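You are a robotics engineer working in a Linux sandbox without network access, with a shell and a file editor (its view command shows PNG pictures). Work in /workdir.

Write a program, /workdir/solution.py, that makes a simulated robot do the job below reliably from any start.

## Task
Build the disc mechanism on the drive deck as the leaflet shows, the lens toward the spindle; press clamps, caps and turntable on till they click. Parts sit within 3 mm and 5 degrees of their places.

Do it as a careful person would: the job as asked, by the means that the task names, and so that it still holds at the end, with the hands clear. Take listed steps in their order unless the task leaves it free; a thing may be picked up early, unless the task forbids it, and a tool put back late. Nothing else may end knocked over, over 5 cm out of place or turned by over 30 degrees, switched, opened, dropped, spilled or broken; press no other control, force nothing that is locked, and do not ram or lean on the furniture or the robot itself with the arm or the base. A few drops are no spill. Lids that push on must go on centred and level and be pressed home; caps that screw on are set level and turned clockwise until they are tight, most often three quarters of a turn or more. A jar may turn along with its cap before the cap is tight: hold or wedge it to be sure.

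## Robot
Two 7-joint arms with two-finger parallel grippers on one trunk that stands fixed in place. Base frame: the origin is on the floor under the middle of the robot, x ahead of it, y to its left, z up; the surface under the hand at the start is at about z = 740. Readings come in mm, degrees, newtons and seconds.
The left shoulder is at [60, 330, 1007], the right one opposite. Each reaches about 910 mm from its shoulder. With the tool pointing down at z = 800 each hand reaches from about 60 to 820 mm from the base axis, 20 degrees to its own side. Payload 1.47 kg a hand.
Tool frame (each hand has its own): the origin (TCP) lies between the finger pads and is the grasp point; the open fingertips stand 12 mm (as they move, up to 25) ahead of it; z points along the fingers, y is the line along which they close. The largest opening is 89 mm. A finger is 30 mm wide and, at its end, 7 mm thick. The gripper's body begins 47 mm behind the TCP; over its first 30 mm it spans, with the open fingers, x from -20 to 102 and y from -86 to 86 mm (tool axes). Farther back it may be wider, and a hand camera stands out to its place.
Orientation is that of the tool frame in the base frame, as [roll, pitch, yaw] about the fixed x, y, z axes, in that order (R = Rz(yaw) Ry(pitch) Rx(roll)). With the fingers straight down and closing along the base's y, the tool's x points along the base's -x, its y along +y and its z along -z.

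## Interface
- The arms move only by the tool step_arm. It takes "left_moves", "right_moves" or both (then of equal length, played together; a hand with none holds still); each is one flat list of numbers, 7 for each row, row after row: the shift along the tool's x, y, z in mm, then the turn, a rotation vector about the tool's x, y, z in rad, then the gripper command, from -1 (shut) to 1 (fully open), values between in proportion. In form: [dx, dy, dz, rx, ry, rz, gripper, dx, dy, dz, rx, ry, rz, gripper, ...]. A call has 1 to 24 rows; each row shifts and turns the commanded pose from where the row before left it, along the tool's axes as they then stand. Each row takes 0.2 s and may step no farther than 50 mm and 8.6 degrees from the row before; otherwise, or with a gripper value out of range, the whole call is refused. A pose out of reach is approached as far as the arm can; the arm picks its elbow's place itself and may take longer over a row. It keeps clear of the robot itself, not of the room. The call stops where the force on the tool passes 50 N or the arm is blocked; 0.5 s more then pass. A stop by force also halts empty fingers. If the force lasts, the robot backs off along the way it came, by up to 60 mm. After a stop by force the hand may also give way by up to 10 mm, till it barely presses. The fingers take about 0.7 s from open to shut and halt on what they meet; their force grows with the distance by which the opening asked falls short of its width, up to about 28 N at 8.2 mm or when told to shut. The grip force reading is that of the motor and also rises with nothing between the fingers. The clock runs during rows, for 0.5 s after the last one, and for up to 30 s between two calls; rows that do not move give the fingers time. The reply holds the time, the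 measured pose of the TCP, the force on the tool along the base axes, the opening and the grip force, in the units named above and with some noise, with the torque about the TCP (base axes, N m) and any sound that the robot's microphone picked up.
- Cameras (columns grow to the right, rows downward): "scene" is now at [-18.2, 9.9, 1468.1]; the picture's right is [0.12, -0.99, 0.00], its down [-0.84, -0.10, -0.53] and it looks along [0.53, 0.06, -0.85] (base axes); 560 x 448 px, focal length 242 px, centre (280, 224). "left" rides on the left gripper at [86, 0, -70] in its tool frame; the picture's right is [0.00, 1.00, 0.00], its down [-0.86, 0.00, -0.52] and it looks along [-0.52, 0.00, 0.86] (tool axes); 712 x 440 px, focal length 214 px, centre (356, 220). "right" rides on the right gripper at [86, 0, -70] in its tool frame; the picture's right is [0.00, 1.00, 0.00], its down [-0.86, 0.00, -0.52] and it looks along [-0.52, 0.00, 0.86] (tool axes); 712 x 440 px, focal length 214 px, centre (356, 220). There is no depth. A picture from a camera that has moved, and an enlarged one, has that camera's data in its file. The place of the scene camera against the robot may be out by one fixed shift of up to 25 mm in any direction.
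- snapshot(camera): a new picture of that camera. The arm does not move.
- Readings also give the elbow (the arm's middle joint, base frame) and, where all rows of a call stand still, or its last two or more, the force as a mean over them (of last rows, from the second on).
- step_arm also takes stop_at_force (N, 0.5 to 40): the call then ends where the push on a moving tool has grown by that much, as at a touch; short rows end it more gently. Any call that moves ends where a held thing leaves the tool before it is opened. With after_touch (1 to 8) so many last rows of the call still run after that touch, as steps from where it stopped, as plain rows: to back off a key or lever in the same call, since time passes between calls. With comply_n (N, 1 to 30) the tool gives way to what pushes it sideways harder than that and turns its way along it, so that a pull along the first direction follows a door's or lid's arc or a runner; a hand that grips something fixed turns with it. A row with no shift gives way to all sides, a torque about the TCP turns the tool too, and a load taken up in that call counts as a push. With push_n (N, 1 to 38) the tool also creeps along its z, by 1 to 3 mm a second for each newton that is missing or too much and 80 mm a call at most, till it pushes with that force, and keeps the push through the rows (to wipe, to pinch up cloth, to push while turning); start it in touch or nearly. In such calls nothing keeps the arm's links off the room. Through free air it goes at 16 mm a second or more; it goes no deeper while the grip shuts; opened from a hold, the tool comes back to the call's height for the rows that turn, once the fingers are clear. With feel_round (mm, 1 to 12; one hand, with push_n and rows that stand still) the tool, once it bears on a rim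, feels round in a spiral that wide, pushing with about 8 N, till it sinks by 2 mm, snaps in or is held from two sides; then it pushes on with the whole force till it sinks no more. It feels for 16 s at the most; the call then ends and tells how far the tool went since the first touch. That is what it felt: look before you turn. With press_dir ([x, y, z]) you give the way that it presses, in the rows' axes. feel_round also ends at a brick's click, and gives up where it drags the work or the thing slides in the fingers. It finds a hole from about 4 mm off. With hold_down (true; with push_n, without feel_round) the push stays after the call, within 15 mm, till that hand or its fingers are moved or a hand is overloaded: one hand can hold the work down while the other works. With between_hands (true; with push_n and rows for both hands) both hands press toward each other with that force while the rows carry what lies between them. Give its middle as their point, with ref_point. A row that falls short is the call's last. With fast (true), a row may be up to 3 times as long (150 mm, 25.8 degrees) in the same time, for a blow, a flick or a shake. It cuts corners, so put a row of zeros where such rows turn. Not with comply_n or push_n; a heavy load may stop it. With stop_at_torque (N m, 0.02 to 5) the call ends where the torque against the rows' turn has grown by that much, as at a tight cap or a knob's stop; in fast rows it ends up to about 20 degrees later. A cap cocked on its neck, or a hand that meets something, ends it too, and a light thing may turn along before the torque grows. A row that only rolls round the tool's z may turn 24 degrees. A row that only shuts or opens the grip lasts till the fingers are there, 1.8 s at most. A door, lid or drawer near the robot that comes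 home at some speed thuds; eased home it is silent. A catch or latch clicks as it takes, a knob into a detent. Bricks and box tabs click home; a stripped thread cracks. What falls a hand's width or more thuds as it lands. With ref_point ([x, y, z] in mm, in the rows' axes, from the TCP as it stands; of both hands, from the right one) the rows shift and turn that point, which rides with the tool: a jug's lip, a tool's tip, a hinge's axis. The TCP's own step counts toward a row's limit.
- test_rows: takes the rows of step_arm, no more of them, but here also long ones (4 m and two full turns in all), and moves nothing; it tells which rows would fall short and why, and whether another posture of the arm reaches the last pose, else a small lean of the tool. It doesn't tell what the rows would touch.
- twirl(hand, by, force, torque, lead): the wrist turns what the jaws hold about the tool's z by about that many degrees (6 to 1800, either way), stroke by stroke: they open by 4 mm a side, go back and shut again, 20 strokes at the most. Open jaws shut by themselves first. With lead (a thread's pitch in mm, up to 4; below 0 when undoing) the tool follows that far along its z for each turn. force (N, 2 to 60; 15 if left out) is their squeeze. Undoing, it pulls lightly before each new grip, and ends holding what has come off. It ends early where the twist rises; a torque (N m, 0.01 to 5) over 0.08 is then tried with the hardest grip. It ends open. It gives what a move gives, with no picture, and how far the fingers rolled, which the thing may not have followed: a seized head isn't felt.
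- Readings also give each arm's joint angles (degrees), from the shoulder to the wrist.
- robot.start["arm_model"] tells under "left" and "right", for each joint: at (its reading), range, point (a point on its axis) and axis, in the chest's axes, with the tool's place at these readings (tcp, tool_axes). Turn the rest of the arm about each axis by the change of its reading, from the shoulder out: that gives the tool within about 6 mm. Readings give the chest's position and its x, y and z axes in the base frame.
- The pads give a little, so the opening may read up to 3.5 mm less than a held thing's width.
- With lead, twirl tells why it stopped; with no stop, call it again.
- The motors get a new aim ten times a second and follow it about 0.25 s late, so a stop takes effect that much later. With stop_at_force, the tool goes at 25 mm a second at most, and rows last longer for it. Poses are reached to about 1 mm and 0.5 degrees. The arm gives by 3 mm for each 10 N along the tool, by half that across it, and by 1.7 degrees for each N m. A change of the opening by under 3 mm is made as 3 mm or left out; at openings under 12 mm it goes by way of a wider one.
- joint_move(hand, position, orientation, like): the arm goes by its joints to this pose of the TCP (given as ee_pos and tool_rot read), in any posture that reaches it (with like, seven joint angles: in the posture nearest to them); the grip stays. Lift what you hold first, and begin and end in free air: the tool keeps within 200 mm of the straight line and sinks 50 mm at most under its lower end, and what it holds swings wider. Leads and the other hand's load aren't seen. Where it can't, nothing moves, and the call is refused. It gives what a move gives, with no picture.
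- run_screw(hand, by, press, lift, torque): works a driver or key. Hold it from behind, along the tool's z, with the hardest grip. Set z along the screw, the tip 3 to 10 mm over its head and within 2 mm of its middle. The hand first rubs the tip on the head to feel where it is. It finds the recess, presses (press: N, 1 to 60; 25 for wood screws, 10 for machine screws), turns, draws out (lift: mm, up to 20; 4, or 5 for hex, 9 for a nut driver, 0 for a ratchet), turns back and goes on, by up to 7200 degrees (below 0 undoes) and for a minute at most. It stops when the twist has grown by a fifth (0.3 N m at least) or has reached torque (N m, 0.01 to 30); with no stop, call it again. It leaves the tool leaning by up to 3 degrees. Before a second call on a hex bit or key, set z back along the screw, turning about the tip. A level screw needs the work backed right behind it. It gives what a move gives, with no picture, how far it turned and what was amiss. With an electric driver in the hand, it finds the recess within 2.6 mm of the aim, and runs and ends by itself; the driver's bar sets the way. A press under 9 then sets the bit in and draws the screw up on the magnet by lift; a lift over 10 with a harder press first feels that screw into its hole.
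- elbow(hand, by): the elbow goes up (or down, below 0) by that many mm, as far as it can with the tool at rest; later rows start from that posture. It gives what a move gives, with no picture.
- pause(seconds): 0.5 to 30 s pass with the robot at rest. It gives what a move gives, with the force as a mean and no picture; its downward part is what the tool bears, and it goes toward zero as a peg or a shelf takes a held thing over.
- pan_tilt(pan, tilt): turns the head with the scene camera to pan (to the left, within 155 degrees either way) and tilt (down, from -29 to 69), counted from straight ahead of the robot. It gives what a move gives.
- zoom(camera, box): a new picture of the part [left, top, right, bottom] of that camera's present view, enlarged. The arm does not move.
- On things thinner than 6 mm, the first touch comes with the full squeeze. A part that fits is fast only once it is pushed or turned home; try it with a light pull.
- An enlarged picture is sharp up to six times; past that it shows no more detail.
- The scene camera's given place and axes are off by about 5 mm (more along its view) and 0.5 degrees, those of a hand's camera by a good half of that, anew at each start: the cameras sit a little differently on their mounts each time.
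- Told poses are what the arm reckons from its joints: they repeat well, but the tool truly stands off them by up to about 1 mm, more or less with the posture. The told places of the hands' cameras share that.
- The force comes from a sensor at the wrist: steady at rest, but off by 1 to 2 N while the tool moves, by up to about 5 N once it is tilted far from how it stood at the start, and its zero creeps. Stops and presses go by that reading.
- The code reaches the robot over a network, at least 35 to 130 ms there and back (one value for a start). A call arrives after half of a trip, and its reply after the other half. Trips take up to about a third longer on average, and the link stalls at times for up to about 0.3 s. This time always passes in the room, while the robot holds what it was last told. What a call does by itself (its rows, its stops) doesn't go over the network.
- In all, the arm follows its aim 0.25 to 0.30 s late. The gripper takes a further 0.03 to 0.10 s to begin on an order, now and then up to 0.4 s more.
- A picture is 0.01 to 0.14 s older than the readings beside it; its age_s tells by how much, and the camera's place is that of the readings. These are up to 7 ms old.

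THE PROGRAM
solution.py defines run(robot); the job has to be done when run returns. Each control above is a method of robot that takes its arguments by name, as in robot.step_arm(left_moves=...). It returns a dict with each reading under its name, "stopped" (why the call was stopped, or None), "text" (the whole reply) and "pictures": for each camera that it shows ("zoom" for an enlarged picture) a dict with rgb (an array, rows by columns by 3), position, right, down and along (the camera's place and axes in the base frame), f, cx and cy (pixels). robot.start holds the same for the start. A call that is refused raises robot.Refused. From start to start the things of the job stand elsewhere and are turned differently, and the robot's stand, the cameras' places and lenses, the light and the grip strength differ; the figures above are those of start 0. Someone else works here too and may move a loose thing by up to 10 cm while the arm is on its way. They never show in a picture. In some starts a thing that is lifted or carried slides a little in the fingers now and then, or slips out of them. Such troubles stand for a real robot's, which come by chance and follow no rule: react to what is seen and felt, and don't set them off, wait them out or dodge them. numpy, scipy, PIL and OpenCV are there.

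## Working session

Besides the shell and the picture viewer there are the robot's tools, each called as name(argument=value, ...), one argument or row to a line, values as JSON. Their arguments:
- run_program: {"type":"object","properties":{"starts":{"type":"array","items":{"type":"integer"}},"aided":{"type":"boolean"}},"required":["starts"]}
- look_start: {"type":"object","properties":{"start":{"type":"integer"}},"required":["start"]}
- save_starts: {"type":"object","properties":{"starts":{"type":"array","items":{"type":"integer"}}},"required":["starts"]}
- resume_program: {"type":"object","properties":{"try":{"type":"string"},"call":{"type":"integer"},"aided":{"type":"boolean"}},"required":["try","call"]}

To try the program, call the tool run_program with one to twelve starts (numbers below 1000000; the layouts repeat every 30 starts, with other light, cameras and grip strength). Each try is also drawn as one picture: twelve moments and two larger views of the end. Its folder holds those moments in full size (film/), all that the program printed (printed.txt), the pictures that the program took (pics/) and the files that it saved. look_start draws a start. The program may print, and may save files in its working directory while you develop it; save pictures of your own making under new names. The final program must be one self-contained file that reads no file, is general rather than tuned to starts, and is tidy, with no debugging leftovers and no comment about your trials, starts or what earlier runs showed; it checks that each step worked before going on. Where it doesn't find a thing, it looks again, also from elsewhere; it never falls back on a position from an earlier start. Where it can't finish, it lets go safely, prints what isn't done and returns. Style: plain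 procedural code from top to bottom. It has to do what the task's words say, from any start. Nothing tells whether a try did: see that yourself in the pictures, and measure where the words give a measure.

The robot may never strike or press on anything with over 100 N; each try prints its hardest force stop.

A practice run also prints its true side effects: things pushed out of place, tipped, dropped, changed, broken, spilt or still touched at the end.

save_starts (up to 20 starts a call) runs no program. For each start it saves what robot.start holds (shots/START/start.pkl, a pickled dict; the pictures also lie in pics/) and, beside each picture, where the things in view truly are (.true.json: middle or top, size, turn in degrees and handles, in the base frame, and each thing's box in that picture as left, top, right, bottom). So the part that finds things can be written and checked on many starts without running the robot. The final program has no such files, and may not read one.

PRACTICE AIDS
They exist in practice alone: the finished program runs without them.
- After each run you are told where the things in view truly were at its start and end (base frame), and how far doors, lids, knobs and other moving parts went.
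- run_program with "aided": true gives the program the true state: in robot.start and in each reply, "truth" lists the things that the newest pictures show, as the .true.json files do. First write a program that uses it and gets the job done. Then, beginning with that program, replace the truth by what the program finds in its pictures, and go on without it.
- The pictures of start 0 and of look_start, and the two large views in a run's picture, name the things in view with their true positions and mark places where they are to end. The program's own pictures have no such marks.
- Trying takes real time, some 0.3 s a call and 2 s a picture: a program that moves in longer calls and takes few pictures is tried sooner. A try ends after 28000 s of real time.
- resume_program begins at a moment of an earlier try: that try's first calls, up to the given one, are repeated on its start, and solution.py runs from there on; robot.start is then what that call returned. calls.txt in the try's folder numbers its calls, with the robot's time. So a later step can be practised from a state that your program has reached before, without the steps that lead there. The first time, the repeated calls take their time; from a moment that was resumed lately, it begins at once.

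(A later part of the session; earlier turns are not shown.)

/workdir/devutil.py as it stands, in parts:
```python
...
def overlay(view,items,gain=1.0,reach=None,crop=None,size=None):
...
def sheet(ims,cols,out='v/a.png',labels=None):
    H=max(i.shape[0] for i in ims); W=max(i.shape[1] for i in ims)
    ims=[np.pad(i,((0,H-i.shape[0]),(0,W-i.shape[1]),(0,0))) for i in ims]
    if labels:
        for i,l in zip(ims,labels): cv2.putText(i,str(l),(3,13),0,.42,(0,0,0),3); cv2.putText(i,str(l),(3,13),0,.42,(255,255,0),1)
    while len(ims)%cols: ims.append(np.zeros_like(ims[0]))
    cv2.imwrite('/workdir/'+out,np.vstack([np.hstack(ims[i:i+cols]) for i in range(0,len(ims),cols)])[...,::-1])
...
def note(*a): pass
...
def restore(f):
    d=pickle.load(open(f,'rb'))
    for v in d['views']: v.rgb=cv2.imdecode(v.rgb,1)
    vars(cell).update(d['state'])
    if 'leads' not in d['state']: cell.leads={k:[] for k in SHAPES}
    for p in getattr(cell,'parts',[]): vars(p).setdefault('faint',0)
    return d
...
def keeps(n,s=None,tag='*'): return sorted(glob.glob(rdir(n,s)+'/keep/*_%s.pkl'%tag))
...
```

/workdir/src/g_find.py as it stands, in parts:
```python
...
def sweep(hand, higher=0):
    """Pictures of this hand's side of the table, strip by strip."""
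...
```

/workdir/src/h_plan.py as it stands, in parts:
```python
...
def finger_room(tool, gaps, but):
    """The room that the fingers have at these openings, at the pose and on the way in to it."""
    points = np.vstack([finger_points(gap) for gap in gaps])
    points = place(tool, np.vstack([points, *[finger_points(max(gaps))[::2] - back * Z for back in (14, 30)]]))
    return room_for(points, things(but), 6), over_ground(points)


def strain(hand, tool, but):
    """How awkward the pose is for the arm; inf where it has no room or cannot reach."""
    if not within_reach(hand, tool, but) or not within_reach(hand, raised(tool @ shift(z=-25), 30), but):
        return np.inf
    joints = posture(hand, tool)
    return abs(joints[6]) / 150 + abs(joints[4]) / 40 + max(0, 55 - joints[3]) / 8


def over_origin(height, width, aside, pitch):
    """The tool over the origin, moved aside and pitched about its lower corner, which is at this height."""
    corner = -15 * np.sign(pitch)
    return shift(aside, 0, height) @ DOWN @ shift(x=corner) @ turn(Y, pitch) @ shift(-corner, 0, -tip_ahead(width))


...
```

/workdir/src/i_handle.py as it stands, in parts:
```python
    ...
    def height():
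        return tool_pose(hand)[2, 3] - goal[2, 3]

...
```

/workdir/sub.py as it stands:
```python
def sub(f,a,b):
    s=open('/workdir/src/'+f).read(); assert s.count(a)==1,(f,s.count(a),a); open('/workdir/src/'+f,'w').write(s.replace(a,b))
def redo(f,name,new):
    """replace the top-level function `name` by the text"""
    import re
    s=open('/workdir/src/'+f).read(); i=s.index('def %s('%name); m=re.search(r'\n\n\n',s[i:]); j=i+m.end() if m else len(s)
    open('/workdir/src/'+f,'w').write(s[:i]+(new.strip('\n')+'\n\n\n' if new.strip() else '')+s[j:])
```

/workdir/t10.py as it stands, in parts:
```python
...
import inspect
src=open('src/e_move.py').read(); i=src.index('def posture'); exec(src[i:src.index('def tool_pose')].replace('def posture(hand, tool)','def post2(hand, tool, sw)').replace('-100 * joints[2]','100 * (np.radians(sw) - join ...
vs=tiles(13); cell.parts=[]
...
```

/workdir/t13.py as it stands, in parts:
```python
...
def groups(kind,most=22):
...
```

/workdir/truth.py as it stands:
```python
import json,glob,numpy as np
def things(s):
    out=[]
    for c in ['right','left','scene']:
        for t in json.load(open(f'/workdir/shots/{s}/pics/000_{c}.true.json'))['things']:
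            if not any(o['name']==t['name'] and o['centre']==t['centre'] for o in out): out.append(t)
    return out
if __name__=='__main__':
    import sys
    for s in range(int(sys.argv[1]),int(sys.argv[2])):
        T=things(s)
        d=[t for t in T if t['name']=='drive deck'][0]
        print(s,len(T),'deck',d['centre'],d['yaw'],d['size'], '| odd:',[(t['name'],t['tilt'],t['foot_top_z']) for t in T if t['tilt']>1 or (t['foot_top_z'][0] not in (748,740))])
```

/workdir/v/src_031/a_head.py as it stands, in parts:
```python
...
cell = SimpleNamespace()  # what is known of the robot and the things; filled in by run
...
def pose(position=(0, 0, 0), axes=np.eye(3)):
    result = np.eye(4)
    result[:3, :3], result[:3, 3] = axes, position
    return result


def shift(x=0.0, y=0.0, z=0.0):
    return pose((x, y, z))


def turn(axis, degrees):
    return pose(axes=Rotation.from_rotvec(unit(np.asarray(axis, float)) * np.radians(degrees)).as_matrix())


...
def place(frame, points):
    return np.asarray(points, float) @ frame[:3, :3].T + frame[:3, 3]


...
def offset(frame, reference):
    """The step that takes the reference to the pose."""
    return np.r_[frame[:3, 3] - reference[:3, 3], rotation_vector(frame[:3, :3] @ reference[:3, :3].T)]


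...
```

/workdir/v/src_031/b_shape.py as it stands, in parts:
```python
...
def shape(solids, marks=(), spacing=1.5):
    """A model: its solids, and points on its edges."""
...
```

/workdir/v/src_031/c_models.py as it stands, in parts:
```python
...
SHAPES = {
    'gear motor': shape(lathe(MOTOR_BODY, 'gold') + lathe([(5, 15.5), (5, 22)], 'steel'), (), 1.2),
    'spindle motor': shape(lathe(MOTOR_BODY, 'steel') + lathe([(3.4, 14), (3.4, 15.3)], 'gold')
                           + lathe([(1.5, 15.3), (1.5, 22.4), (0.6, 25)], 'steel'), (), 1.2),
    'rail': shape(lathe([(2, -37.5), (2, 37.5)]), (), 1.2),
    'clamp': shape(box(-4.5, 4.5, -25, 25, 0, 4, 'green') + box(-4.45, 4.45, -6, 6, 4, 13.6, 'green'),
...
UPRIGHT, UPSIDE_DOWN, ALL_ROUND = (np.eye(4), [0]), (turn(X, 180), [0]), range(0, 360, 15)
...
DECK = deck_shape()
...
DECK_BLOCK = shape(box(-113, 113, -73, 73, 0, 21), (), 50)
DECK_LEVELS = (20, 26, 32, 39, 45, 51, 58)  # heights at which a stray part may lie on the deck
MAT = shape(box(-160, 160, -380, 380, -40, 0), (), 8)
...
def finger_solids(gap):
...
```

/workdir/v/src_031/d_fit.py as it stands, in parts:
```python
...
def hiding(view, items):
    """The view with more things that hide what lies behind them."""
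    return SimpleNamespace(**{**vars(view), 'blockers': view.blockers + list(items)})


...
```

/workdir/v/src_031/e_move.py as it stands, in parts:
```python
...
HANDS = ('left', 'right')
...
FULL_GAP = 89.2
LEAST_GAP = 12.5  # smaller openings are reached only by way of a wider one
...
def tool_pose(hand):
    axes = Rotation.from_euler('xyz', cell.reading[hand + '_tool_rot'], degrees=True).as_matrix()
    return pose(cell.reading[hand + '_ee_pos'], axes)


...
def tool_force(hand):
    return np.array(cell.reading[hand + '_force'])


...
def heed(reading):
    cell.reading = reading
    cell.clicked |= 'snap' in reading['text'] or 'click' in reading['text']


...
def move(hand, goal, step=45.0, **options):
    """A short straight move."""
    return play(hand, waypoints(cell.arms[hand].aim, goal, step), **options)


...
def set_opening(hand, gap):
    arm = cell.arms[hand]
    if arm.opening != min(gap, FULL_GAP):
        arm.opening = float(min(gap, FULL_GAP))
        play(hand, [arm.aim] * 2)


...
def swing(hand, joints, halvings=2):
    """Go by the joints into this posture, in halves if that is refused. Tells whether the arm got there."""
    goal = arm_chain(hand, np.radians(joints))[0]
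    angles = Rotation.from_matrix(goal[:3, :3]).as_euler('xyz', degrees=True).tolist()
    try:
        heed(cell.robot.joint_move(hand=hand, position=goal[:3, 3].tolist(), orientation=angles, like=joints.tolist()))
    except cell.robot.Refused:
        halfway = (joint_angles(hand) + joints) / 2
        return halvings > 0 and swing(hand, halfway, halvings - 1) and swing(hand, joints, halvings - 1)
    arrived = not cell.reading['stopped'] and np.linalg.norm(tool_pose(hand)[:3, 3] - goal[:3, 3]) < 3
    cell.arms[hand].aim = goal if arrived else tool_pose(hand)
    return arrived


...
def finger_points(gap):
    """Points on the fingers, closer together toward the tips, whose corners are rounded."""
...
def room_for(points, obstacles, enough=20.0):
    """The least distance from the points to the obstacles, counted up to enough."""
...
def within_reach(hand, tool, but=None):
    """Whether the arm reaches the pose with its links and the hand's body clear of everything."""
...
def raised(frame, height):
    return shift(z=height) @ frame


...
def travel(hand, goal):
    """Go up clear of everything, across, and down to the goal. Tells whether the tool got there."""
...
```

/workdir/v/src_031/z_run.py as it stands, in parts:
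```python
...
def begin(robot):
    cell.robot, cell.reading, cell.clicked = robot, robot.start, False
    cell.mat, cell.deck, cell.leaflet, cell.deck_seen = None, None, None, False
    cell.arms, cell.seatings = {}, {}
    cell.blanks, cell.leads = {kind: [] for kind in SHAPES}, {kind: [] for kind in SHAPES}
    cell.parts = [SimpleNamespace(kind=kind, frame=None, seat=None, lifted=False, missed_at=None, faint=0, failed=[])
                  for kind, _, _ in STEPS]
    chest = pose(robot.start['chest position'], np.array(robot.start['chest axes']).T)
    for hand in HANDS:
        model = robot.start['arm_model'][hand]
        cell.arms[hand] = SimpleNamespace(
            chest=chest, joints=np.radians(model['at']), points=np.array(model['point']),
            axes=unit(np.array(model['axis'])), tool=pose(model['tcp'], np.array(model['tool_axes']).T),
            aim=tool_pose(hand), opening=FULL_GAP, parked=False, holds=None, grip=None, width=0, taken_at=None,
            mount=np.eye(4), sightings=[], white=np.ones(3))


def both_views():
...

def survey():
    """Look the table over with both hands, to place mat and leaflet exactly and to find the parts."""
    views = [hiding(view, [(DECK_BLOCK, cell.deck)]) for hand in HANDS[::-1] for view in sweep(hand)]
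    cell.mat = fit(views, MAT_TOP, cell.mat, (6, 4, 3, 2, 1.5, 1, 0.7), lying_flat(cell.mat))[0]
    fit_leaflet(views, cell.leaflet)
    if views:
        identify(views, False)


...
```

View /workdir/v/a.png

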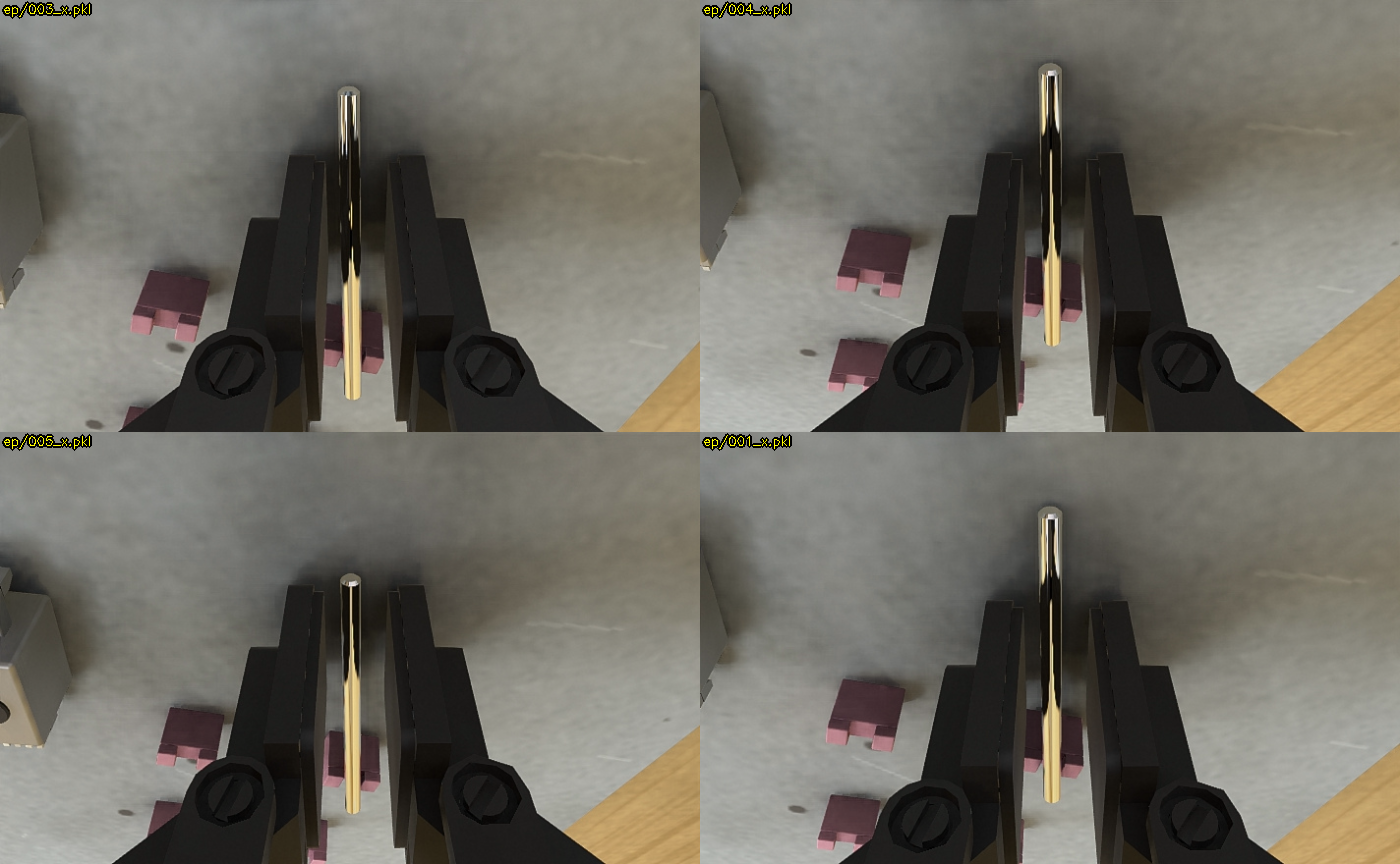

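```bash
cd /workdir && export OMP_NUM_THREADS=1 OPENBLAS_NUM_THREADS=1 && cat src/f_look.py; python3 step.py 31 47 3 30; python3 step.py 31 47 0 30; grep -h "mount\|hand-eye\|calib" runs/031_start47/log.txt | head
```

```text
# ---------------------------------------------------------------- looking

HAND_EYE = pose((86, 0, -70), np.array([[0, 1, 0], [-0.856, 0, -0.517], [-0.517, 0, 0.856]]).T)
PICTURE, FOCAL = np.array([712, 440]), 214


def hand_view(hand, picture):
    arm = cell.arms[hand]
    own = shape(finger_solids(finger_gap(hand) - 1) + HAND_BODY[:2], (), 20)
    view = make_view(picture, arm.mount, [(own, tool_pose(hand))])
    view.hand, view.tool = hand, tool_pose(hand)
    return view


def look(hand, point, reach):
    """An enlarged picture of what lies within reach mm of the point."""
    local = place(inverse(tool_pose(hand) @ HAND_EYE), point)
    depth = max(local[2], 20)
    half = np.clip(reach * FOCAL * np.linalg.norm(local) / depth ** 2, 37, 219) * PICTURE / PICTURE[1]
    centre = np.clip(PICTURE / 2 + FOCAL * local[:2] / depth, half, PICTURE - half)
    corners = [int(round(value)) for value in (*(centre - half), *(centre + half))]
    return hand_view(hand, cell.robot.zoom(camera=hand, box=corners)['pictures']['zoom'])


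def from_above(view, point, reach, scale):
    """The view as if the camera looked straight down: a square round the point, with scale pixels a mm."""
    half = int(reach * scale)
    eye = view.camera[:3, 3]
    level = SimpleNamespace(camera=pose(eye, np.diag([1.0, -1, -1])), f=scale * (eye[2] - point[2]), blurred={},
                            centre=half - scale * (point - eye)[:2] * [1, -1], blockers=[], hand=view.hand)
    ticks = np.arange(-half, half + 1) / scale
    ground = point + np.stack(np.meshgrid(ticks, -ticks, [0]), -1)[:, :, 0]
    level.rgb = sample(view, project(view, ground)[0], 0.4 * view.f / np.linalg.norm(point - eye) / scale)
    coarse = ground[::4, ::4]
    seen = in_sight(view, coarse.reshape(-1, 3)).reshape(coarse.shape[:2])
    level.seen = np.kron(ndimage.minimum_filter(seen, 3), np.ones((4, 4)))[:len(ticks), :len(ticks)] > 0
    return level


def charted(view, point, reach, scale=1.0, haze=25, deck_borders=()):
    """The view from above, with maps of each paint and of its edges in twelve directions.

    The mat's borders and those given of the deck are left out, and haze weakens the edges among dark things.
    """
    level = from_above(view, point, reach, scale)
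    smooth = cv2.GaussianBlur(level.rgb, (0, 0), 0.5)
    dx, dy = cv2.Sobel(smooth, -1, 1, 0) / 4, cv2.Sobel(smooth, -1, 0, 1) / 4
    xx, xy, yy = (dx * dx).sum(2), (dx * dy).sum(2), (dy * dy).sum(2)
    across = 0.5 * np.arctan2(2 * xy, xx - yy)
    contrast = (xx + yy) / (smooth.mean(2) + haze) ** 2
    strength = level.seen * contrast / (contrast + 0.15 ** 2)
    for frame, (a, b, width) in [*product([cell.mat], MAT_BORDERS), *product([cell.deck], deck_borders)]:
        ends = project(level, place(frame, [a, b]))[0]
        border = cv2.line(np.zeros_like(across), *ends.round().astype(int).tolist(), 1, int(width * scale))
        strength *= 1 - border * (np.cos(across - np.arctan2(*(ends[1] - ends[0])[::-1])) ** 2 < 0.07)
    level.edges = np.array([cv2.GaussianBlur(strength * (np.sin(across - direction) ** 8 - 0.27) / 0.73, (0, 0), 0.6)
                            for direction in np.radians(range(0, 180, 15), dtype=np.float32)])
    telling = np.array([{'steel': 0.15, 'white': 0.6}.get(paint, 1) for paint in PAINTS], np.float32)
    level.paints = level.seen * paint_maps(level.rgb, cell.arms[view.hand].white) * telling[:, None, None]
    return level


def paint_maps(rgb, white):
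    """For each paint, how well the colours match it, from -1 to 1."""
    light = np.log((rgb + 8) / (white + 8)).astype(np.float32)
    tones = (light[..., 0] - light[..., 1], light[..., 1] - light[..., 2], light.max(-1))
    maps = []
    for ranges in PAINTS.values():
        outside = [np.maximum(low - tone, tone - high) / soft
                   for tone, (low, high), soft in zip(tones, ranges, (0.03, 0.04, 0.1))]
        maps.append(1 - np.clip(np.max(outside, axis=0), 0, 2))
    return np.array(maps)


def painted_points(model, eye):
    """Points evenly all over what the eye sees of the model's paint, and which paint each shows."""
    across = aligning(Z, unit(model.middle - eye))[:3, :2]
    grid = np.mgrid[-1:1:15j, -1:1:15j].reshape(2, -1).T
    rays = model.middle - eye + model.radius * grid @ across.T
    hits = cast(model, eye, rays)
    paints = model.paints[hits.argmin(1)]
    met = np.isfinite(hits.min(1)) & (paints >= 0)
    return eye + rays[met] * hits.min(1)[met, None], paints[met]


def summed(maps, layers, pixels, half):
    """The sum of the maps at the pixels, each in its layer, for every shift of them by up to half."""
    corners = np.round(pixels).astype(int) - half
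    inside = ((corners >= 0) & (corners < len(maps[0]) - 2 * half)).all(1)
    windows = np.lib.stride_tricks.sliding_window_view(maps, (2 * half + 1, 2 * half + 1), (1, 2))
    return windows[layers[inside], corners[inside, 1], corners[inside, 0]].sum(0)


def slide(levels, model, frame, reach):
    """Slide the model over the charted views by up to reach mm. Gives the best score and its pose."""
    scale = np.mean([level.f / project(level, place(frame, model.middle))[1] for level in levels])
    half, score = int(reach * scale), 0
    for level in levels:
        eye = place(inverse(frame), level.camera[:3, 3])
        edges = visible_edges(model, eye)
        pixels = project(level, place(frame, edges[:, :3]))[0]
        along = project(level, place(frame, edges[:, :3] + edges[:, 3:]))[0] - pixels
        directions = np.round(np.degrees(np.arctan2(along[:, 1], along[:, 0])) / 15).astype(int) % 12
        apart = np.unique(pixels // 2.5 @ [1, 4096], return_index=True)[1]
        evidence = summed(level.edges, directions[apart], pixels[apart], half)
        if model is SHAPES['rail']:  # a line that runs on past both ends is something else
            onward = np.diff(project(level, place(frame, [-15 * Z, 15 * Z]))[0], axis=0)
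            ends = [(side, apart[side * edges[apart, 2] > 12]) for side in (-1, 1)]
            past = [summed(level.edges, directions[end], pixels[end] + side * onward, half) for side, end in ends]
            evidence -= 2.5 * ndimage.maximum_filter(np.maximum(*past), 4).clip(0)
        points, paints = painted_points(model, eye)
        colour = summed(level.paints, paints, project(level, place(frame, points))[0], half)
        score = score + evidence / np.sqrt(len(apart)) + 0.4 * colour / np.sqrt(max(len(paints), 1))
    row, column = np.unravel_index(score.argmax(), score.shape)
    return score.max() / len(levels), shift((column - half) / scale, (half - row) / scale) @ frame


def best_slide(levels, model, frames, reach):
    return max((slide(levels, model, frame, reach) for frame in frames), key=lambda found: found[0])


def best_rectangle(views, test, centre, reach, size, headings, scale):
    """The level rectangle of this size, near the centre, that best marks off what passes the test."""
    evidence = 0
    for view in views:
        level = from_above(view, centre, reach + max(size) / 2, scale)
        ticks = (np.arange(len(level.rgb)) - len(level.rgb) // 2) / scale
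        ground = centre + np.stack(np.meshgrid(ticks, -ticks, [0]), -1)[:, :, 0]
        evidence = evidence + (level.seen * test(level.rgb, ground)).astype(np.float32)
    half = int((np.hypot(*size) / 2 + 20) * scale)
    ticks = np.arange(-half, half + 1) / scale
    grid = np.stack(np.meshgrid(ticks, -ticks, [0]), -1)[:, :, 0]
    found = []
    for degrees in headings:
        outside = (np.abs(place(turn(Z, -degrees), grid)[..., :2]) - np.array(size) / 2).max(2)
        kernel = np.where(outside < 0, 1, np.where(outside < 16, -1, 0)).astype(np.float32)
        score = cv2.filter2D(evidence, -1, kernel, borderType=cv2.BORDER_CONSTANT)
        found.append((score.max(), degrees, ground.reshape(-1, 3)[score.argmax()]))
    _, degrees, position = max(found, key=lambda entry: entry[0])
    return pose(position) @ turn(Z, degrees)


def greyish(rgb, brighter_than):
    return (np.ptp(rgb, axis=-1) < 0.27 * rgb.max(-1)) & (rgb.mean(-1) > brighter_than)


def lying_flat(frame, slack=30.0):
    """What is known of a thing that lies on the table at about this pose."""
    return frame, firmness((slack, slack, 0.02), (0.005, 0.005, 10))


def find_mat(views):
    """Find the mat, and take its grey as each camera's white."""
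    frame = best_rectangle(views, lambda rgb, _: 2 * greyish(rgb, 80) - 1, np.array([500, 0, MAT_Z]), 260,
                           (320, 760), range(-30, 31), 0.25)
    cell.mat, support = fit(views, MAT_TOP, frame, FROM_AFAR, lying_flat(frame))
    points = place(cell.mat, surface_points(box(-140, 140, -360, 360, 0, 0.1), 10))
    for hand in HANDS:
        colours = np.vstack([sample(view, project(view, points[in_sight(view, points)])[0][None], 1)[0]
                             for view in views if view.hand == hand])
        cell.arms[hand].white = np.median(colours[greyish(colours, 80)], axis=0)
    return support > 0.3


def paper_only(view):
    """The view with the mat hidden, bright for paper and print and dark for the yellow table and wall."""
    tint = (cv2.blur(view.rgb, (3, 3)) + 8.0) / (cell.arms[view.hand].white + 8)
    paper = np.interp(tint[..., 2] / tint[..., 0], (0.6, 0.85), (100, 200))
    result = hiding(view, [(MAT_BLOCK, cell.mat)])
    result.rgb, result.blurred = np.dstack([paper] * 3), {}
    return result


def fit_leaflet(views, frame):
    cell.leaflet = fit([paper_only(view) for view in views], LEAFLET, frame, FROM_AFAR, lying_flat(frame, 5))[0]


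def find_leaflet(views):
    """Find the sheet that leans behind the mat by its outline."""
    frames = [cell.mat @ shift(x, y, -3) @ turn(Z, degrees) @ turn(Y, LEAFLET_LEAN)
              for x, y, degrees in product(range(174, 240, 8), range(-200, 220, 10), range(-12, 13, 2))]
    rings = [LEAFLET.middle + size * (LEAFLET.points[::3] - LEAFLET.middle) for size in (0.95, 1.05)]
    points, scores = np.array([place(frame, rings) for frame in frames]), 0
    for view in map(paper_only, views):
        seen = np.array([in_sight(view, both.reshape(-1, 3)).reshape(2, -1).all(0) for both in points])
        paper = sample(view, project(view, points)[0], 1)[..., 0]
        scores = scores + (seen * (paper[:, 0] - paper[:, 1])).sum(1)
    fit_leaflet(views, frames[scores.argmax()])


def find_deck(views):
    """Find the deck roughly; which way round it stands is left to a closer look."""
    def dark(rgb, ground):
        return (2 * (rgb.mean(-1) < 85) - 1) * (np.abs(place(inverse(cell.mat), ground)[..., 0]) < 190)
    put_deck(best_rectangle(views, dark, cell.mat[:3, 3] + 16 * Z, 260, (216, 136), range(0, 180, 3), 0.35))


def viewpoints(hand, point, height, back):
    """Reachable poses, from all sides, with the camera this high over the point and this far back from it."""
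    poses = [pose(point) @ turn(Z, degrees) @ shift(86 - back, 0, height - 70) @ DOWN for degrees in range(0, 360, 30)]
    return [tool for tool in poses if within_reach(hand, tool)]


def deck_in_views(views, frame, reaches=(2, 1.5, 1, 0.7, 0.5, 0.3, 0.2, 0.15)):
    """The deck's pose as these views of one hand show it, and how well they bear it out."""
    covers = [(SHAPES[part.kind], part.frame) for part in cell.parts if part.frame is not None]
    return fit([hiding(view, covers) for view in views], DECK, frame, reaches, (frame, firmness(4, 0.7)))


def refine_mount(hand):
    """Work out how the camera sits on the hand from all its sightings of the deck."""
    arm = cell.arms[hand]

    def misfit(values):
        mount = nudged(np.eye(4), values[:6])
        errors = [values[:6] / np.r_[[3.0] * 3, [0.006] * 3]]
        for camera, seen in arm.sightings:
            deck = nudged(cell.deck, np.r_[values[6:8], 0, 0, 0, values[8]])
            errors.append(offset(camera @ mount @ seen, deck) / np.r_[[0.4] * 3, [0.002] * 3])
        return np.concatenate(errors)

    values = least_squares(misfit, np.zeros(9), x_scale=np.r_[1, 1, 1, [0.003] * 3, 1, 1, 0.003], loss='soft_l1').x
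    arm.mount = nudged(np.eye(4), values[:6])
    put_deck(nudged(cell.deck, np.r_[values[6:8], 0, 0, 0, values[8]]))


def put_deck(frame):
    """Take this pose, set flat on the mat, as the deck's; the parts in their seats go with it."""
    cell.deck = shift(*frame[:2, 3], MAT_Z) @ turn(Z, heading(frame))
    for part in cell.parts:
        if part.seat is not None:
            part.frame = cell.deck @ part.seat


def study_deck(hand):
    """Look at the deck from several sides, to place it exactly and to calibrate the hand's camera."""
    arm = cell.arms[hand]
    middle = place(cell.deck, 20 * Z)
    stations = viewpoints(hand, middle, 190, 60)
    stations.sort(key=lambda tool: posture(hand, tool)[6])
    arm.sightings = []
    for index in sorted(set(np.linspace(0, len(stations) - 1, min(4, len(stations))).round().astype(int))):
        if not travel(hand, stations[index]):
            continue
        hold_still()
        level = charted(look(hand, middle, 150), middle, 190, 0.8)
        turns = range(-1, 2) if arm.sightings else [*range(-6, 7), *range(174, 187)]
        guesses = [raised(cell.deck @ turn(Z, degrees), z) for degrees in turns for z in range(-9, 10, 3)]
        rough = best_slide([level], DECK, guesses, 30)[1]
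        views = [look(hand, place(rough, [x, 0, 25]), 75) for x in (-55, 55)]
        frame, support = deck_in_views(views, rough)
        note('deck', hand, support, offset(frame, cell.deck), offset(frame, rough))
        if support > 0.5:
            put_deck(frame)
            arm.sightings.append((views[0].camera @ inverse(arm.mount), inverse(views[0].camera) @ frame))
            refine_mount(hand)
    return len(arm.sightings) >= 2


c205/k31 examine rail 5.61 .51 1.00 ([696 -304 749] z[.89 .46 0] h27.0) 0
c205/k31 planned []
c205/k31 plan right 10.61 87 True ([696 -304 764] z[0 0 -1.00] h-62.5)
c209/k31 last look .95 [.25 .33 0]
c211/k32 down [.76 .44 1.15] [-1.70 .50 2.70]
c212/k32 bearing 7.50 [-1.00 -.98 -5.44 | .18 -.13 -.18]
c214/k32 gripped 75.20 27.90 [-2.10 .10 13.10] [2.46 .04 5.25 | -.13 -.18 -.21]
c221/k32 deck .70 [-.02 .51 -.10]
c226/k33 lowered [.23 .09 -1.11 | .08 -.03 -.06] [-.10 -.20 2.10]
c231/k33 deck .71 [-.05 -.26 -.15]
c231/k34 rail .80 [.50 .50] .14 -.16
c231/k34 STEP rail True
c90/k10 examine gear motor 7.14 .77 .82 ([463 -322 746] z[0 0 1.00] h.0) 0
c90/k10 planned []
c90/k10 plan right 6.45 36 True ([463 -322 780] z[0 0 -1.00] h.0)
c94/k10 last look .81 [.66 .44 -.01]
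c99/k11 down [.05 -.06 -.17] [.20 -.50 -.20]
c101/k11 gripped 23.70 25.30 [.20 -.40 .20] [.15 -.06 -.07 | .20 0 .10]
c107/k11 in hand [.76 .76] [.08 .02 .76 | -.01 .33 0]
c109/k12 deck .60 [.71 .71 .69]
c114/k13 lowered [-.35 .62 2.61 | -.02 -.22 .36] [.20 -.30 .20]
c115/k13   !call 115 step_arm stopped in row 5 (right hand): it sank and bears again, or is held from two sides the right tool went since the first to
c116/k13 felt [-.85 -.78 2.81 | 1.34 -1.54 .87]
c121/k13 deck .64 [-.01 -.02 .59]
c121/k14 sits [.79 .76 .46] [-.18 -.11 -.06 | .21 -.60 0]
c121/k15 STEP gear motor True
```

```bash
cd /workdir && export OMP_NUM_THREADS=1 OPENBLAS_NUM_THREADS=1 && cat > q1.py <<'E'
from devutil import *
for d_ in sorted(glob.glob('runs/02[456]*')+glob.glob('runs/031*')):
    f=sorted(glob.glob(d_+'/keep/*step.pkl'))[0]; d=restore(f)
    print(d_[5:],*[(offset(cell.arms[h].mount,np.eye(4))*[1,1,1,57,57,57]).round(1) for h in HANDS],cell.deck[2,3].round(1),cell.arms['left'].chest[:3,3])
E
python3 q1.py | tr -s ' ' | tail -24
```

```text
025_start49 [ 3.2 2.7 4.4 -0.1 -0.2 -0.2] [-0.5 1. 0.6 -0. -0.1 -0.1] 748.0 [ -0. -0. 1007.]
025_start63 [-1.3 -4.4 3.9 -0.2 -0.2 -0.1] [ 2.5 -1.2 -2.4 -0. -0.3 -0.2] 748.0 [-1.000e-01 -0.000e+00 1.007e+03]
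026_start43 [ 1.7 1. -7. -0. 0.2 0.1] [ 4.4 0.6 -2.6 -0.1 -0. -0.1] 748.0 [-2.000e-01 1.000e-01 1.007e+03]
026_start44 [ 0.6 1.7 -0.6 -0.2 0.3 0.1] [-1.1 -0.1 -2.7 -0.4 -0. 0. ] 748.0 [ -0. 0. 1007.1]
026_start45 [ 1.7 -0.4 2.8 0.1 -0. -0. ] [-1.3 2.5 -2.2 -0.1 -0. -0. ] 748.0 [-1.000e-01 0.000e+00 1.007e+03]
026_start47 [ 0.8 2.3 -4.8 -0.1 0.1 0. ] [-0.6 -1.6 4. 0.3 0.2 0.1] 748.0 [1.000e-01 0.000e+00 1.007e+03]
026_start48 [ 3.8 -0.9 0.3 0.1 0. -0. ] [-0.4 -0.1 -1.3 -0.1 -0.1 -0.1] 748.0 [ 1.000e-01 -1.000e-01 1.007e+03]
026_start60 [-1. 0.9 -2.6 0.1 0.1 0. ] [-1.4 -3.3 1. 0.1 0. 0. ] 748.0 [-1.0000e-01 -2.0000e-01 1.0071e+03]
026_start61 [ 1.6 0.7 -1.9 0.1 -0.1 -0.1] [-0.7 -0.3 3. 0.1 -0.1 -0. ] 748.0 [1.0000e-01 0.0000e+00 1.0068e+03]
026_start62 [ 1. -3.6 -1.4 -0.1 0.2 0.1] [ 0.4 -2.2 7.6 -0.4 -0. -0. ] 748.0 [-0.000e+00 1.000e-01 1.007e+03]
026_start64 [ 0.4 4.1 3.3 0.1 -0.1 -0.1] [-0.8 0.4 5.1 0. 0.2 0.1] 748.0 [ 0. 0. 1006.8]
026_start65 [ 1.4 -1.4 -3.9 -0. -0.1 -0.1] [-2.9 -4.9 4.2 0.1 -0.1 0. ] 748.0 [-2.0000e-01 -1.0000e-01 1.0071e+03]
031_start47 [ 0.8 2.3 -4.7 -0.1 0.1 0. ] [-0.6 -1.7 4. 0.2 0.2 0.1] 748.0 [1.000e-01 0.000e+00 1.007e+03]
031_start66 [-0.5 0.6 3.9 -0.2 -0. 0. ] [-1.2 -2.2 -1.6 -0.1 0.1 0. ] 748.0 [ 0. -0. 1006.9]
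031_start67 [-1.4 1.5 2.7 -0.1 -0. 0. ] [-1.3 0.1 1.9 -0.1 -0.1 -0. ] 748.0 [-0.0000e+00 1.0000e-01 1.0069e+03]
031_start68 [ 0.7 0.2 -3.5 -0. -0.1 -0.1] [-0.2 -1.8 1.8 0. -0.3 -0.1] 748.0 [-0.0000e+00 -1.0000e-01 1.0068e+03]
031_start69 [ 2.3 0.5 -1.1 -0.3 -0.2 -0.1] [ 0.1 -2.5 -0.5 -0.3 0.2 0.1] 748.0 [ -0. -0. 1007.1]
031_start70 [-2.9 -3.6 2.1 -0. 0.2 0.2] [ 0.8 1.2 1.9 -0.2 0.2 0.1] 748.0 [-1.0000e-01 -0.0000e+00 1.0071e+03]
031_start71 [ 0.9 -0.5 -1.4 -0.4 -0.1 -0. ] [ 2.1 -3.2 -0.9 -0.2 0.1 0. ] 748.0 [ -0. 0. 1006.9]
031_start72 [ 2.7 1.7 6.4 0.1 -0.1 -0.1] [ 1.1 -1.9 -0.1 0. -0.1 -0.1] 748.0 [-2.000e-01 1.000e-01 1.007e+03]
031_start73 [ 3.9 -1. 0.2 0.4 0.1 -0. ] [ 1.5 -1.1 2.7 0. 0.2 0.1] 748.0 [ 2.000e-01 -1.000e-01 1.007e+03]
031_start74 [ 0.2 0.6 0.2 -0.2 -0. -0. ] [ 0.2 1.5 -10.1 0. 0.1 0.1] 748.0 [-0.0000e+00 1.0000e-01 1.0071e+03]
031_start75 [-1.8 -1.1 -4. -0.2 -0.2 -0.1] [-0.9 0.6 -3.8 -0.3 0.1 0.1] 748.0 [1.000e-01 0.000e+00 1.007e+03]
031_start76 [ 2.8 -2.1 4.8 -0.1 -0. -0.1] [ 1.7 -2.7 4.1 -0.2 -0.1 -0.1] 748.0 [-1.000e-01 -1.000e-01 1.007e+03]
```

```bash
cd /workdir && for d in runs/02[456]* runs/031*; do echo -n "${d:5} "; python3 - $d <<'E'
import sys,re
out=[];hand=None
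for l in open(sys.argv[1]+'/log.txt'):
    m=re.search(r' plan (\w+) \S+ (\S+) \w+ pose\(\[(\S+) (\S+) (\S+)\] z\[\S+ \S+ (\S+)\]',l)
    if m: hand,op,x,y,z,zz=m.groups(); bear=None
    m=re.search(r' bearing (\S+)',l)
    if m: bear=float(m[1])
    m=re.search(r' gripped (\S+) \S+ \[\S+ \S+ (\S+)\] \[\S+ \S+ (\S+) ',l)
    if m and bear is not None and float(zz)<-.995:
        g=float(m[1]); tip=24.75-53+(53**2-((g-19)/2)**2)**.5
        out.append('%s(%d,%d) %.1f F%.0f'%(hand[0],float(x),float(y),float(z)+float(m[3])-tip,float(m[2])))
print('; '.join(out))
E
done
```

```text
024_start13 r(357,-471) 748.7 F12; r(551,-355) 749.6 F12
024_start14 r(626,-230) 749.0 F5; r(580,-328) 748.7 F5
024_start15 r(722,-244) 748.7 F7; r(618,-181) 748.7 F9
024_start17 r(696,-307) 748.9 F10
024_start18 r(595,-371) 748.4 F10; r(714,-236) 748.1 F8
024_start31 r(755,-226) 748.7 F9
024_start32 r(525,-139) 748.8 F10; r(655,-256) 748.9 F11
024_start33 r(539,-239) 747.8 F12; l(536,-211) 748.6 F6; l(599,0) 749.0 F8
024_start35 r(667,-381) 749.1 F8; r(540,-442) 748.3 F10
024_start39 r(311,-111) 748.1 F12; r(532,-287) 748.5 F6
025_start30 r(460,-164) 748.6 F6; r(594,-158) 748.8 F8
025_start34 r(561,-40) 748.5 F4; r(495,-34) 748.4 F8
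025_start36 r(535,-279) 748.9 F5; r(473,-194) 749.2 F14
025_start37 r(380,-81) 748.8 F14; r(644,-285) 748.9 F6
025_start38 r(520,-311) 748.4 F8; r(330,-150) 749.1 F6
025_start41 r(663,-331) 748.5 F8; r(494,-183) 748.6 F8
025_start42 r(425,-255) 748.8 F14
025_start46 r(659,-255) 749.0 F8; r(534,-450) 740.5 F6
025_start49 r(511,-440) 749.0 F8; r(608,-361) 748.7 F4
025_start63 r(536,-250) 748.0 F8; r(599,0) 748.6 F7
026_start43 r(546,-356) 748.4 F12; r(356,-470) 748.2 F7
026_start44 r(625,-231) 748.7 F11; r(514,-364) 748.7 F4
026_start45 r(723,-245) 749.5 F4; r(722,-245) 749.1 F9; r(619,-182) 749.4 F10
026_start47 r(696,-304) 753.5 F14; r(695,-304) 753.6 F14
026_start48 r(714,-234) 749.9 F9; r(595,-370) 749.8 F9
026_start60 r(459,-163) 748.6 F4; r(594,-157) 748.7 F8
026_start61 r(754,-227) 748.4 F9
026_start62 r(525,-139) 748.8 F9; r(655,-257) 748.8 F6
026_start64 r(562,-40) 748.6 F4; r(496,-34) 748.5 F3
026_start65 r(668,-382) 749.2 F11; r(541,-429) 751.2 F19; r(539,-419) 748.5 F9
031_start47 r(696,-304) 753.5 F13
031_start66 r(535,-280) 748.8 F11; r(473,-194) 749.0 F7
031_start67 r(380,-81) 748.4 F10; r(644,-285) 748.7 F6
031_start68 r(520,-311) 748.2 F12; r(330,-150) 748.8 F12
031_start69 r(312,-112) 748.4 F8; r(532,-287) 748.9 F8
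031_start70 r(660,-34) 741.3 F9; r(344,-390) 748.9 F12
031_start71 r(664,-331) 748.8 F10; r(494,-183) 748.8 F8
031_start72 r(426,-255) 748.9 F5; l(516,120) 748.8 F7
031_start73 r(356,-470) 747.7 F14; r(546,-355) 748.4 F7
031_start74 r(625,-230) 748.2 F4; r(579,-328) 748.3 F6
031_start75 r(618,-182) 749.0 F7; r(722,-245) 748.9 F5
031_start76 r(660,-255) 749.2 F9; r(538,-447) 740.6 F5
```

```bash
cd /workdir && export OMP_NUM_THREADS=1 OPENBLAS_NUM_THREADS=1; cat > q1.py <<'E'
from devutil import *
ims=[];labs=[]
for n,s in ((31,47),(24,17),(31,76)):
  for f in keeps(n,s,'held')[:1]+keeps(n,s,'held')[-2:-1]:
    d=restore(f); v=d['views'][0]; g=cell.reading[v.hand+'_finger_gap']
    fs=finger_solids(g); m=shape(fs[0:2]+fs[4:6],(),1.5); v.blockers=[]
    ims.append(cv2.resize(overlay(v,[(m,v.tool),(SHAPES[d['kind']],d['frame'])],1.5),(700,700*v.rgb.shape[0]//v.rgb.shape[1]))); labs.append('%d %s'%(s,v.hand))
sheet(ims,2,labels=labs)
E
python3 q1.py
```

```text
(no output)
```

View /workdir/v/a.png

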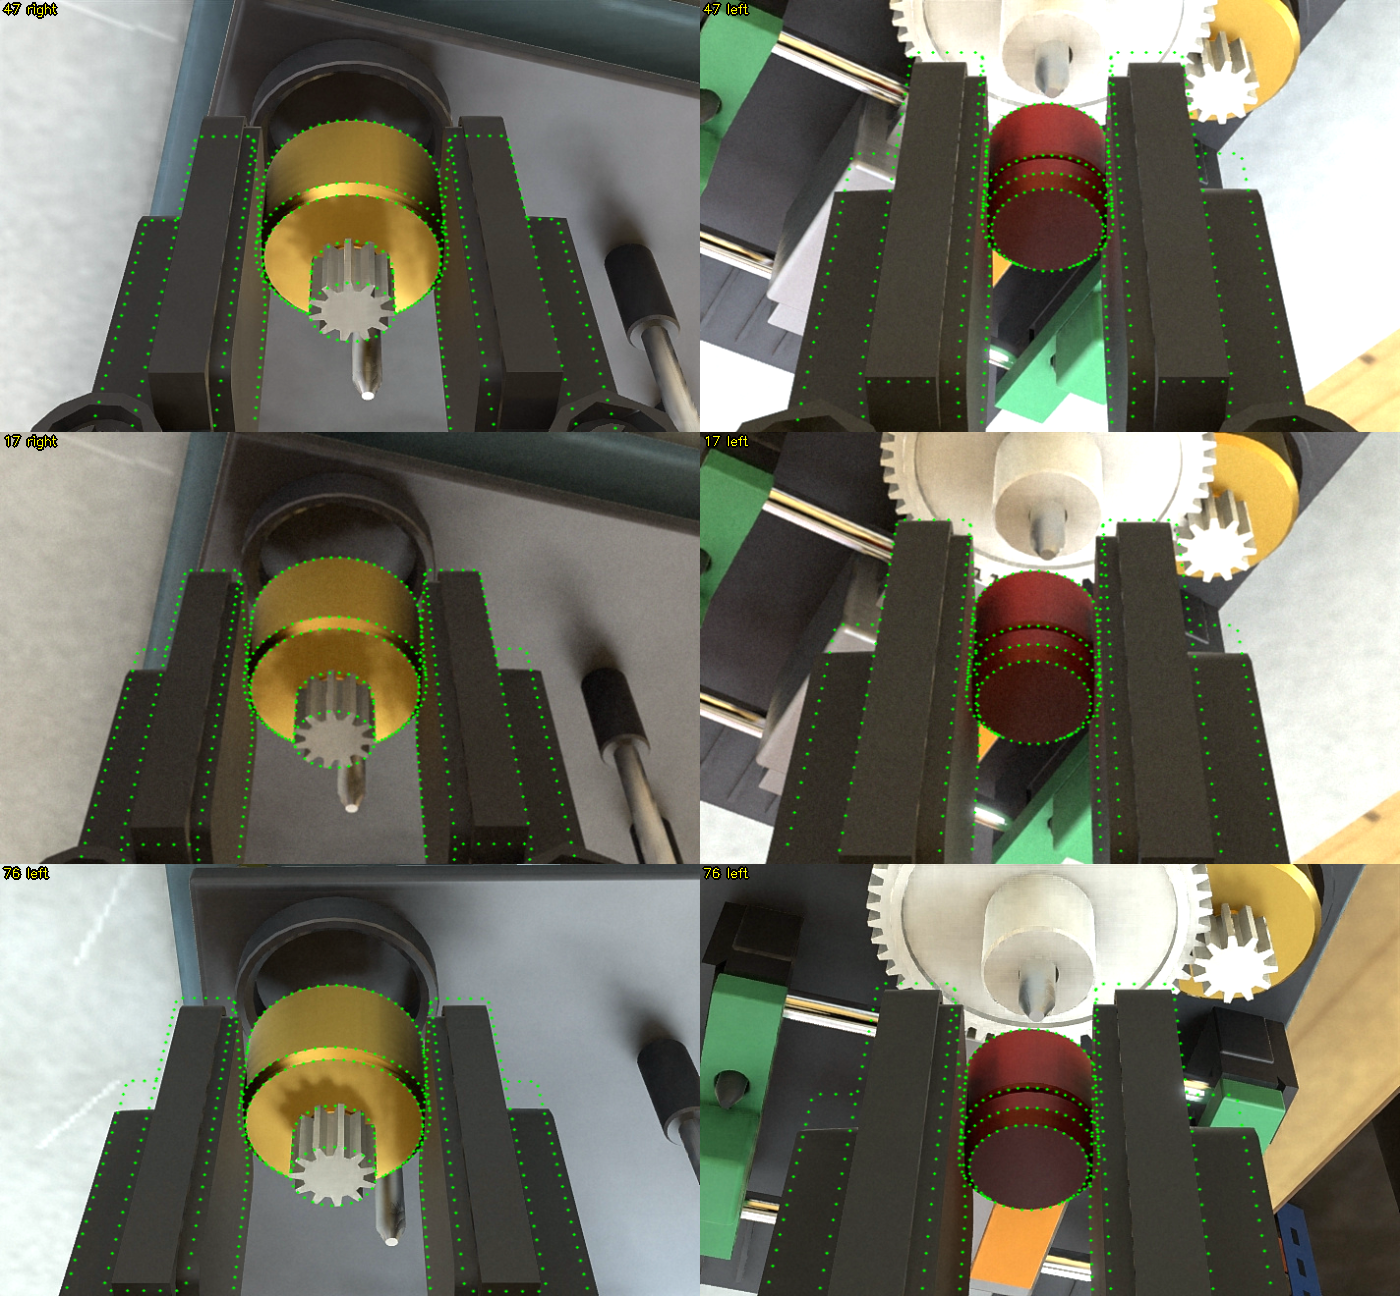

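```bash
cd /workdir && export OMP_NUM_THREADS=1 OPENBLAS_NUM_THREADS=1 && python3 - <<'E'
from sub import *
sub('e_move.py',"    return pose(cell.reading[hand + '_ee_pos'], axes)","    return raised(pose(cell.reading[hand + '_ee_pos'], axes), -cell.arms[hand].sag)")
sub('e_move.py','''    angles = Rotation.from_matrix(goal[:3, :3]).as_euler('xyz', degrees=True).tolist()
    try:
        heed(cell.robot.joint_move(hand=hand, position=goal[:3, 3].tolist(), orientation=angles, like=joints.tolist()))''',
'''    position = raised(goal, cell.arms[hand].sag)[:3, 3].tolist()
    angles = Rotation.from_matrix(goal[:3, :3]).as_euler('xyz', degrees=True).tolist()
    try:
        heed(cell.robot.joint_move(hand=hand, position=position, orientation=angles, like=joints.tolist()))''')
sub('z_run.py','''            aim=tool_pose(hand), opening=FULL_GAP, parked=False, holds=None, grip=None, width=0, taken_at=None,
            mount=np.eye(4), sightings=[], white=np.ones(3))
''','''            opening=FULL_GAP, parked=False, holds=None, grip=None, width=0, taken_at=None,
            sag=0.0, mount=np.eye(4), sightings=[], white=np.ones(3))
        cell.arms[hand].aim = tool_pose(hand)
''')
sub('z_run.py','''def survey():
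    """Look the table over with both hands, to place mat and leaflet exactly and to find the parts."""
    views = [hiding(view, [(DECK_BLOCK, cell.deck)]) for hand in HANDS[::-1] for view in sweep(hand)]
''','''def feel_height(hand):
    """Touch the deck's bare top lightly, to learn how far the tool truly stands under its told height."""
    arm = cell.arms[hand]
    tools = [cell.deck @ BARE_SPOT @ turn(Z, degrees) @ over_origin(0, LEAST_GAP, 0, 0) for degrees in ALL_ROUND]
    tools = [tool for tool in tools if finger_room(tool, (LEAST_GAP,), None)[0] > 4 and within_reach(hand, tool)]
    set_opening(hand, LEAST_GAP)
    if not tools or not travel(hand, raised(min(tools, key=lambda tool: strain(hand, tool, None)), 10)):
        return
    unloaded = tool_force(hand)[2]
    for _ in range(12):
        move(hand, raised(arm.aim, -1.6))
        if tool_force(hand)[2] - unloaded > 3:
            arm.sag = tool_pose(hand)[2, 3] - tools[0][2, 3]
            arm.chest, arm.aim = raised(arm.chest, -arm.sag), raised(arm.aim, -arm.sag)
            note('sag', hand, arm.sag, tool_force(hand)[2] - unloaded)
            break
    move(hand, raised(arm.aim, 60))


def survey():
    """Look the table over with both hands, to place mat and leaflet exactly and to find the parts."""
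    views = []
    for hand in HANDS[::-1]:
        feel_height(hand)
        views += [hiding(view, [(DECK_BLOCK, cell.deck)]) for view in sweep(hand)]
''')
sub('c_models.py','''DECK_LEVELS =''','''BARE_SPOT = shift(-37, -22, 20.7)  # where fingertips have room to stand on the empty deck
DECK_LEVELS =''')
E
python3 build.py dev; cat > q1.py <<'E'
from devutil import *
for n,s in ((31,47),(31,71),(31,68),(26,62),(25,63)):
    restore(keeps(n,s,'step')[0])
    tools = [cell.deck @ BARE_SPOT @ turn(Z, degrees) @ over_origin(0, LEAST_GAP, 0, 0) for degrees in ALL_ROUND]
    print([round(finger_room(t,(LEAST_GAP,),None)[0],1) for t in tools[:12]],[sum(within_reach(h,t) for t in tools) for h in HANDS])
E
python3 q1.py
```

```text
[np.float64(3.7), np.float64(3.7), np.float64(3.7), np.float64(3.7), np.float64(3.7), np.float64(3.7), np.float64(3.7), np.float64(3.7), np.float64(3.7), np.float64(3.7), np.float64(3.7), np.float64(3.7)] [np.int64(21), np.int64(22)]
[np.float64(3.7), np.float64(3.7), np.float64(3.7), np.float64(3.7), np.float64(3.7), np.float64(3.7), np.float64(3.7), np.float64(3.7), np.float64(3.7), np.float64(3.7), np.float64(3.7), np.float64(3.7)] [np.int64(22), np.int64(22)]
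[np.float64(3.7), np.float64(3.7), np.float64(3.7), np.float64(3.7), np.float64(3.7), np.float64(3.7), np.float64(3.7), np.float64(3.7), np.float64(3.7), np.float64(3.7), np.float64(3.7), np.float64(3.7)] [np.int64(22), np.int64(22)]
[np.float64(3.7), np.float64(3.7), np.float64(3.7), np.float64(3.7), np.float64(3.7), np.float64(3.7), np.float64(3.7), np.float64(3.7), np.float64(3.7), np.float64(3.7), np.float64(3.7), np.float64(3.7)] [np.int64(22), np.int64(22)]
[np.float64(3.7), np.float64(3.7), np.float64(3.7), np.float64(3.7), np.float64(3.7), np.float64(3.7), np.float64(3.7), np.float64(3.7), np.float64(3.7), np.float64(3.7), np.float64(3.7), np.float64(3.7)] [np.int64(21), np.int64(21)]
```

```bash
cd /workdir && export OMP_NUM_THREADS=1 OPENBLAS_NUM_THREADS=1 && cat > q1.py <<'E'
from devutil import *
m=shape(DECK.solids[2:],(),50)
for spot in ((-37,-22),(-38,-15),(-36,-30),(-36,-38),(12,42)):
    print(spot,[round(float(room_for(place(shift(*spot,20.7) @ turn(Z, d) @ over_origin(0, LEAST_GAP, 0, 0),finger_points(LEAST_GAP)),[(m,np.eye(4))])),1) for d in range(0,180,15)])
E
python3 q1.py
```

```text
(-37, -22) [9.2, 11.4, 10.0, 7.1, 6.0, 6.4, 4.7, 5.2, 5.8, 5.2, 5.9, 6.5]
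(-38, -15) [10.2, 10.1, 5.2, 5.6, 6.3, 5.4, 6.7, 5.6, 5.4, 6.2, 5.5, 7.6]
(-36, -30) [9.2, 12.1, 13.0, 10.1, 8.4, 4.7, 4.7, 4.9, 4.8, 5.1, 8.4, 8.1]
(-36, -38) [12.5, 12.3, 9.4, 8.2, 4.8, 4.7, 4.7, 4.7, 4.9, 8.6, 9.6, 12.6]
(12, 42) [0.1, 2.7, 3.9, 4.0, 2.5, -0.0, 0.9, 2.1, 4.3, 4.0, 2.1, 0.9]
```

```bash
cd /workdir && export OMP_NUM_THREADS=1 OPENBLAS_NUM_THREADS=1 && python3 - <<'E'
from sub import *
sub('c_models.py',"shift(-37, -22, 20.7)","shift(-36, -30, 20.7)")
redo('z_run.py','feel_height','''def feel_height(hand):
    """Touch the deck's bare top lightly, to learn how far the tool truly stands under its told height."""
    arm, standing = cell.arms[hand], over_origin(0, LEAST_GAP, 0, 0)
    tool = min((cell.deck @ BARE_SPOT @ turn(Z, degrees) @ standing for degrees in (0, 30, 180, 210)),
               key=lambda tool: strain(hand, tool, None))
    set_opening(hand, LEAST_GAP)
    if not within_reach(hand, tool) or not travel(hand, raised(tool, 10)):
        return
    unloaded = tool_force(hand)[2]
    for _ in range(12):
        move(hand, raised(arm.aim, -1.6))
        if tool_force(hand)[2] - unloaded > 4:
            arm.sag = tool_pose(hand)[2, 3] - tool[2, 3]
            arm.chest, arm.aim = raised(arm.chest, -arm.sag), raised(arm.aim, -arm.sag)
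            note('sag', hand, arm.sag, tool_force(hand)[2] - unloaded)
            break
    move(hand, raised(arm.aim, 70))
''')
E
python3 build.py final && python3 lint.py; python3 unused.py; python3 build.py dev; rm -rf v/src_036; cp -r src v/src_036; df -h /workdir | tail -1
```

```text
undefined {}
unused ['run']
longest 120 lines 2017
attrs never read {None}
/dev/vda        252G  8.8G   73G  11% /
```

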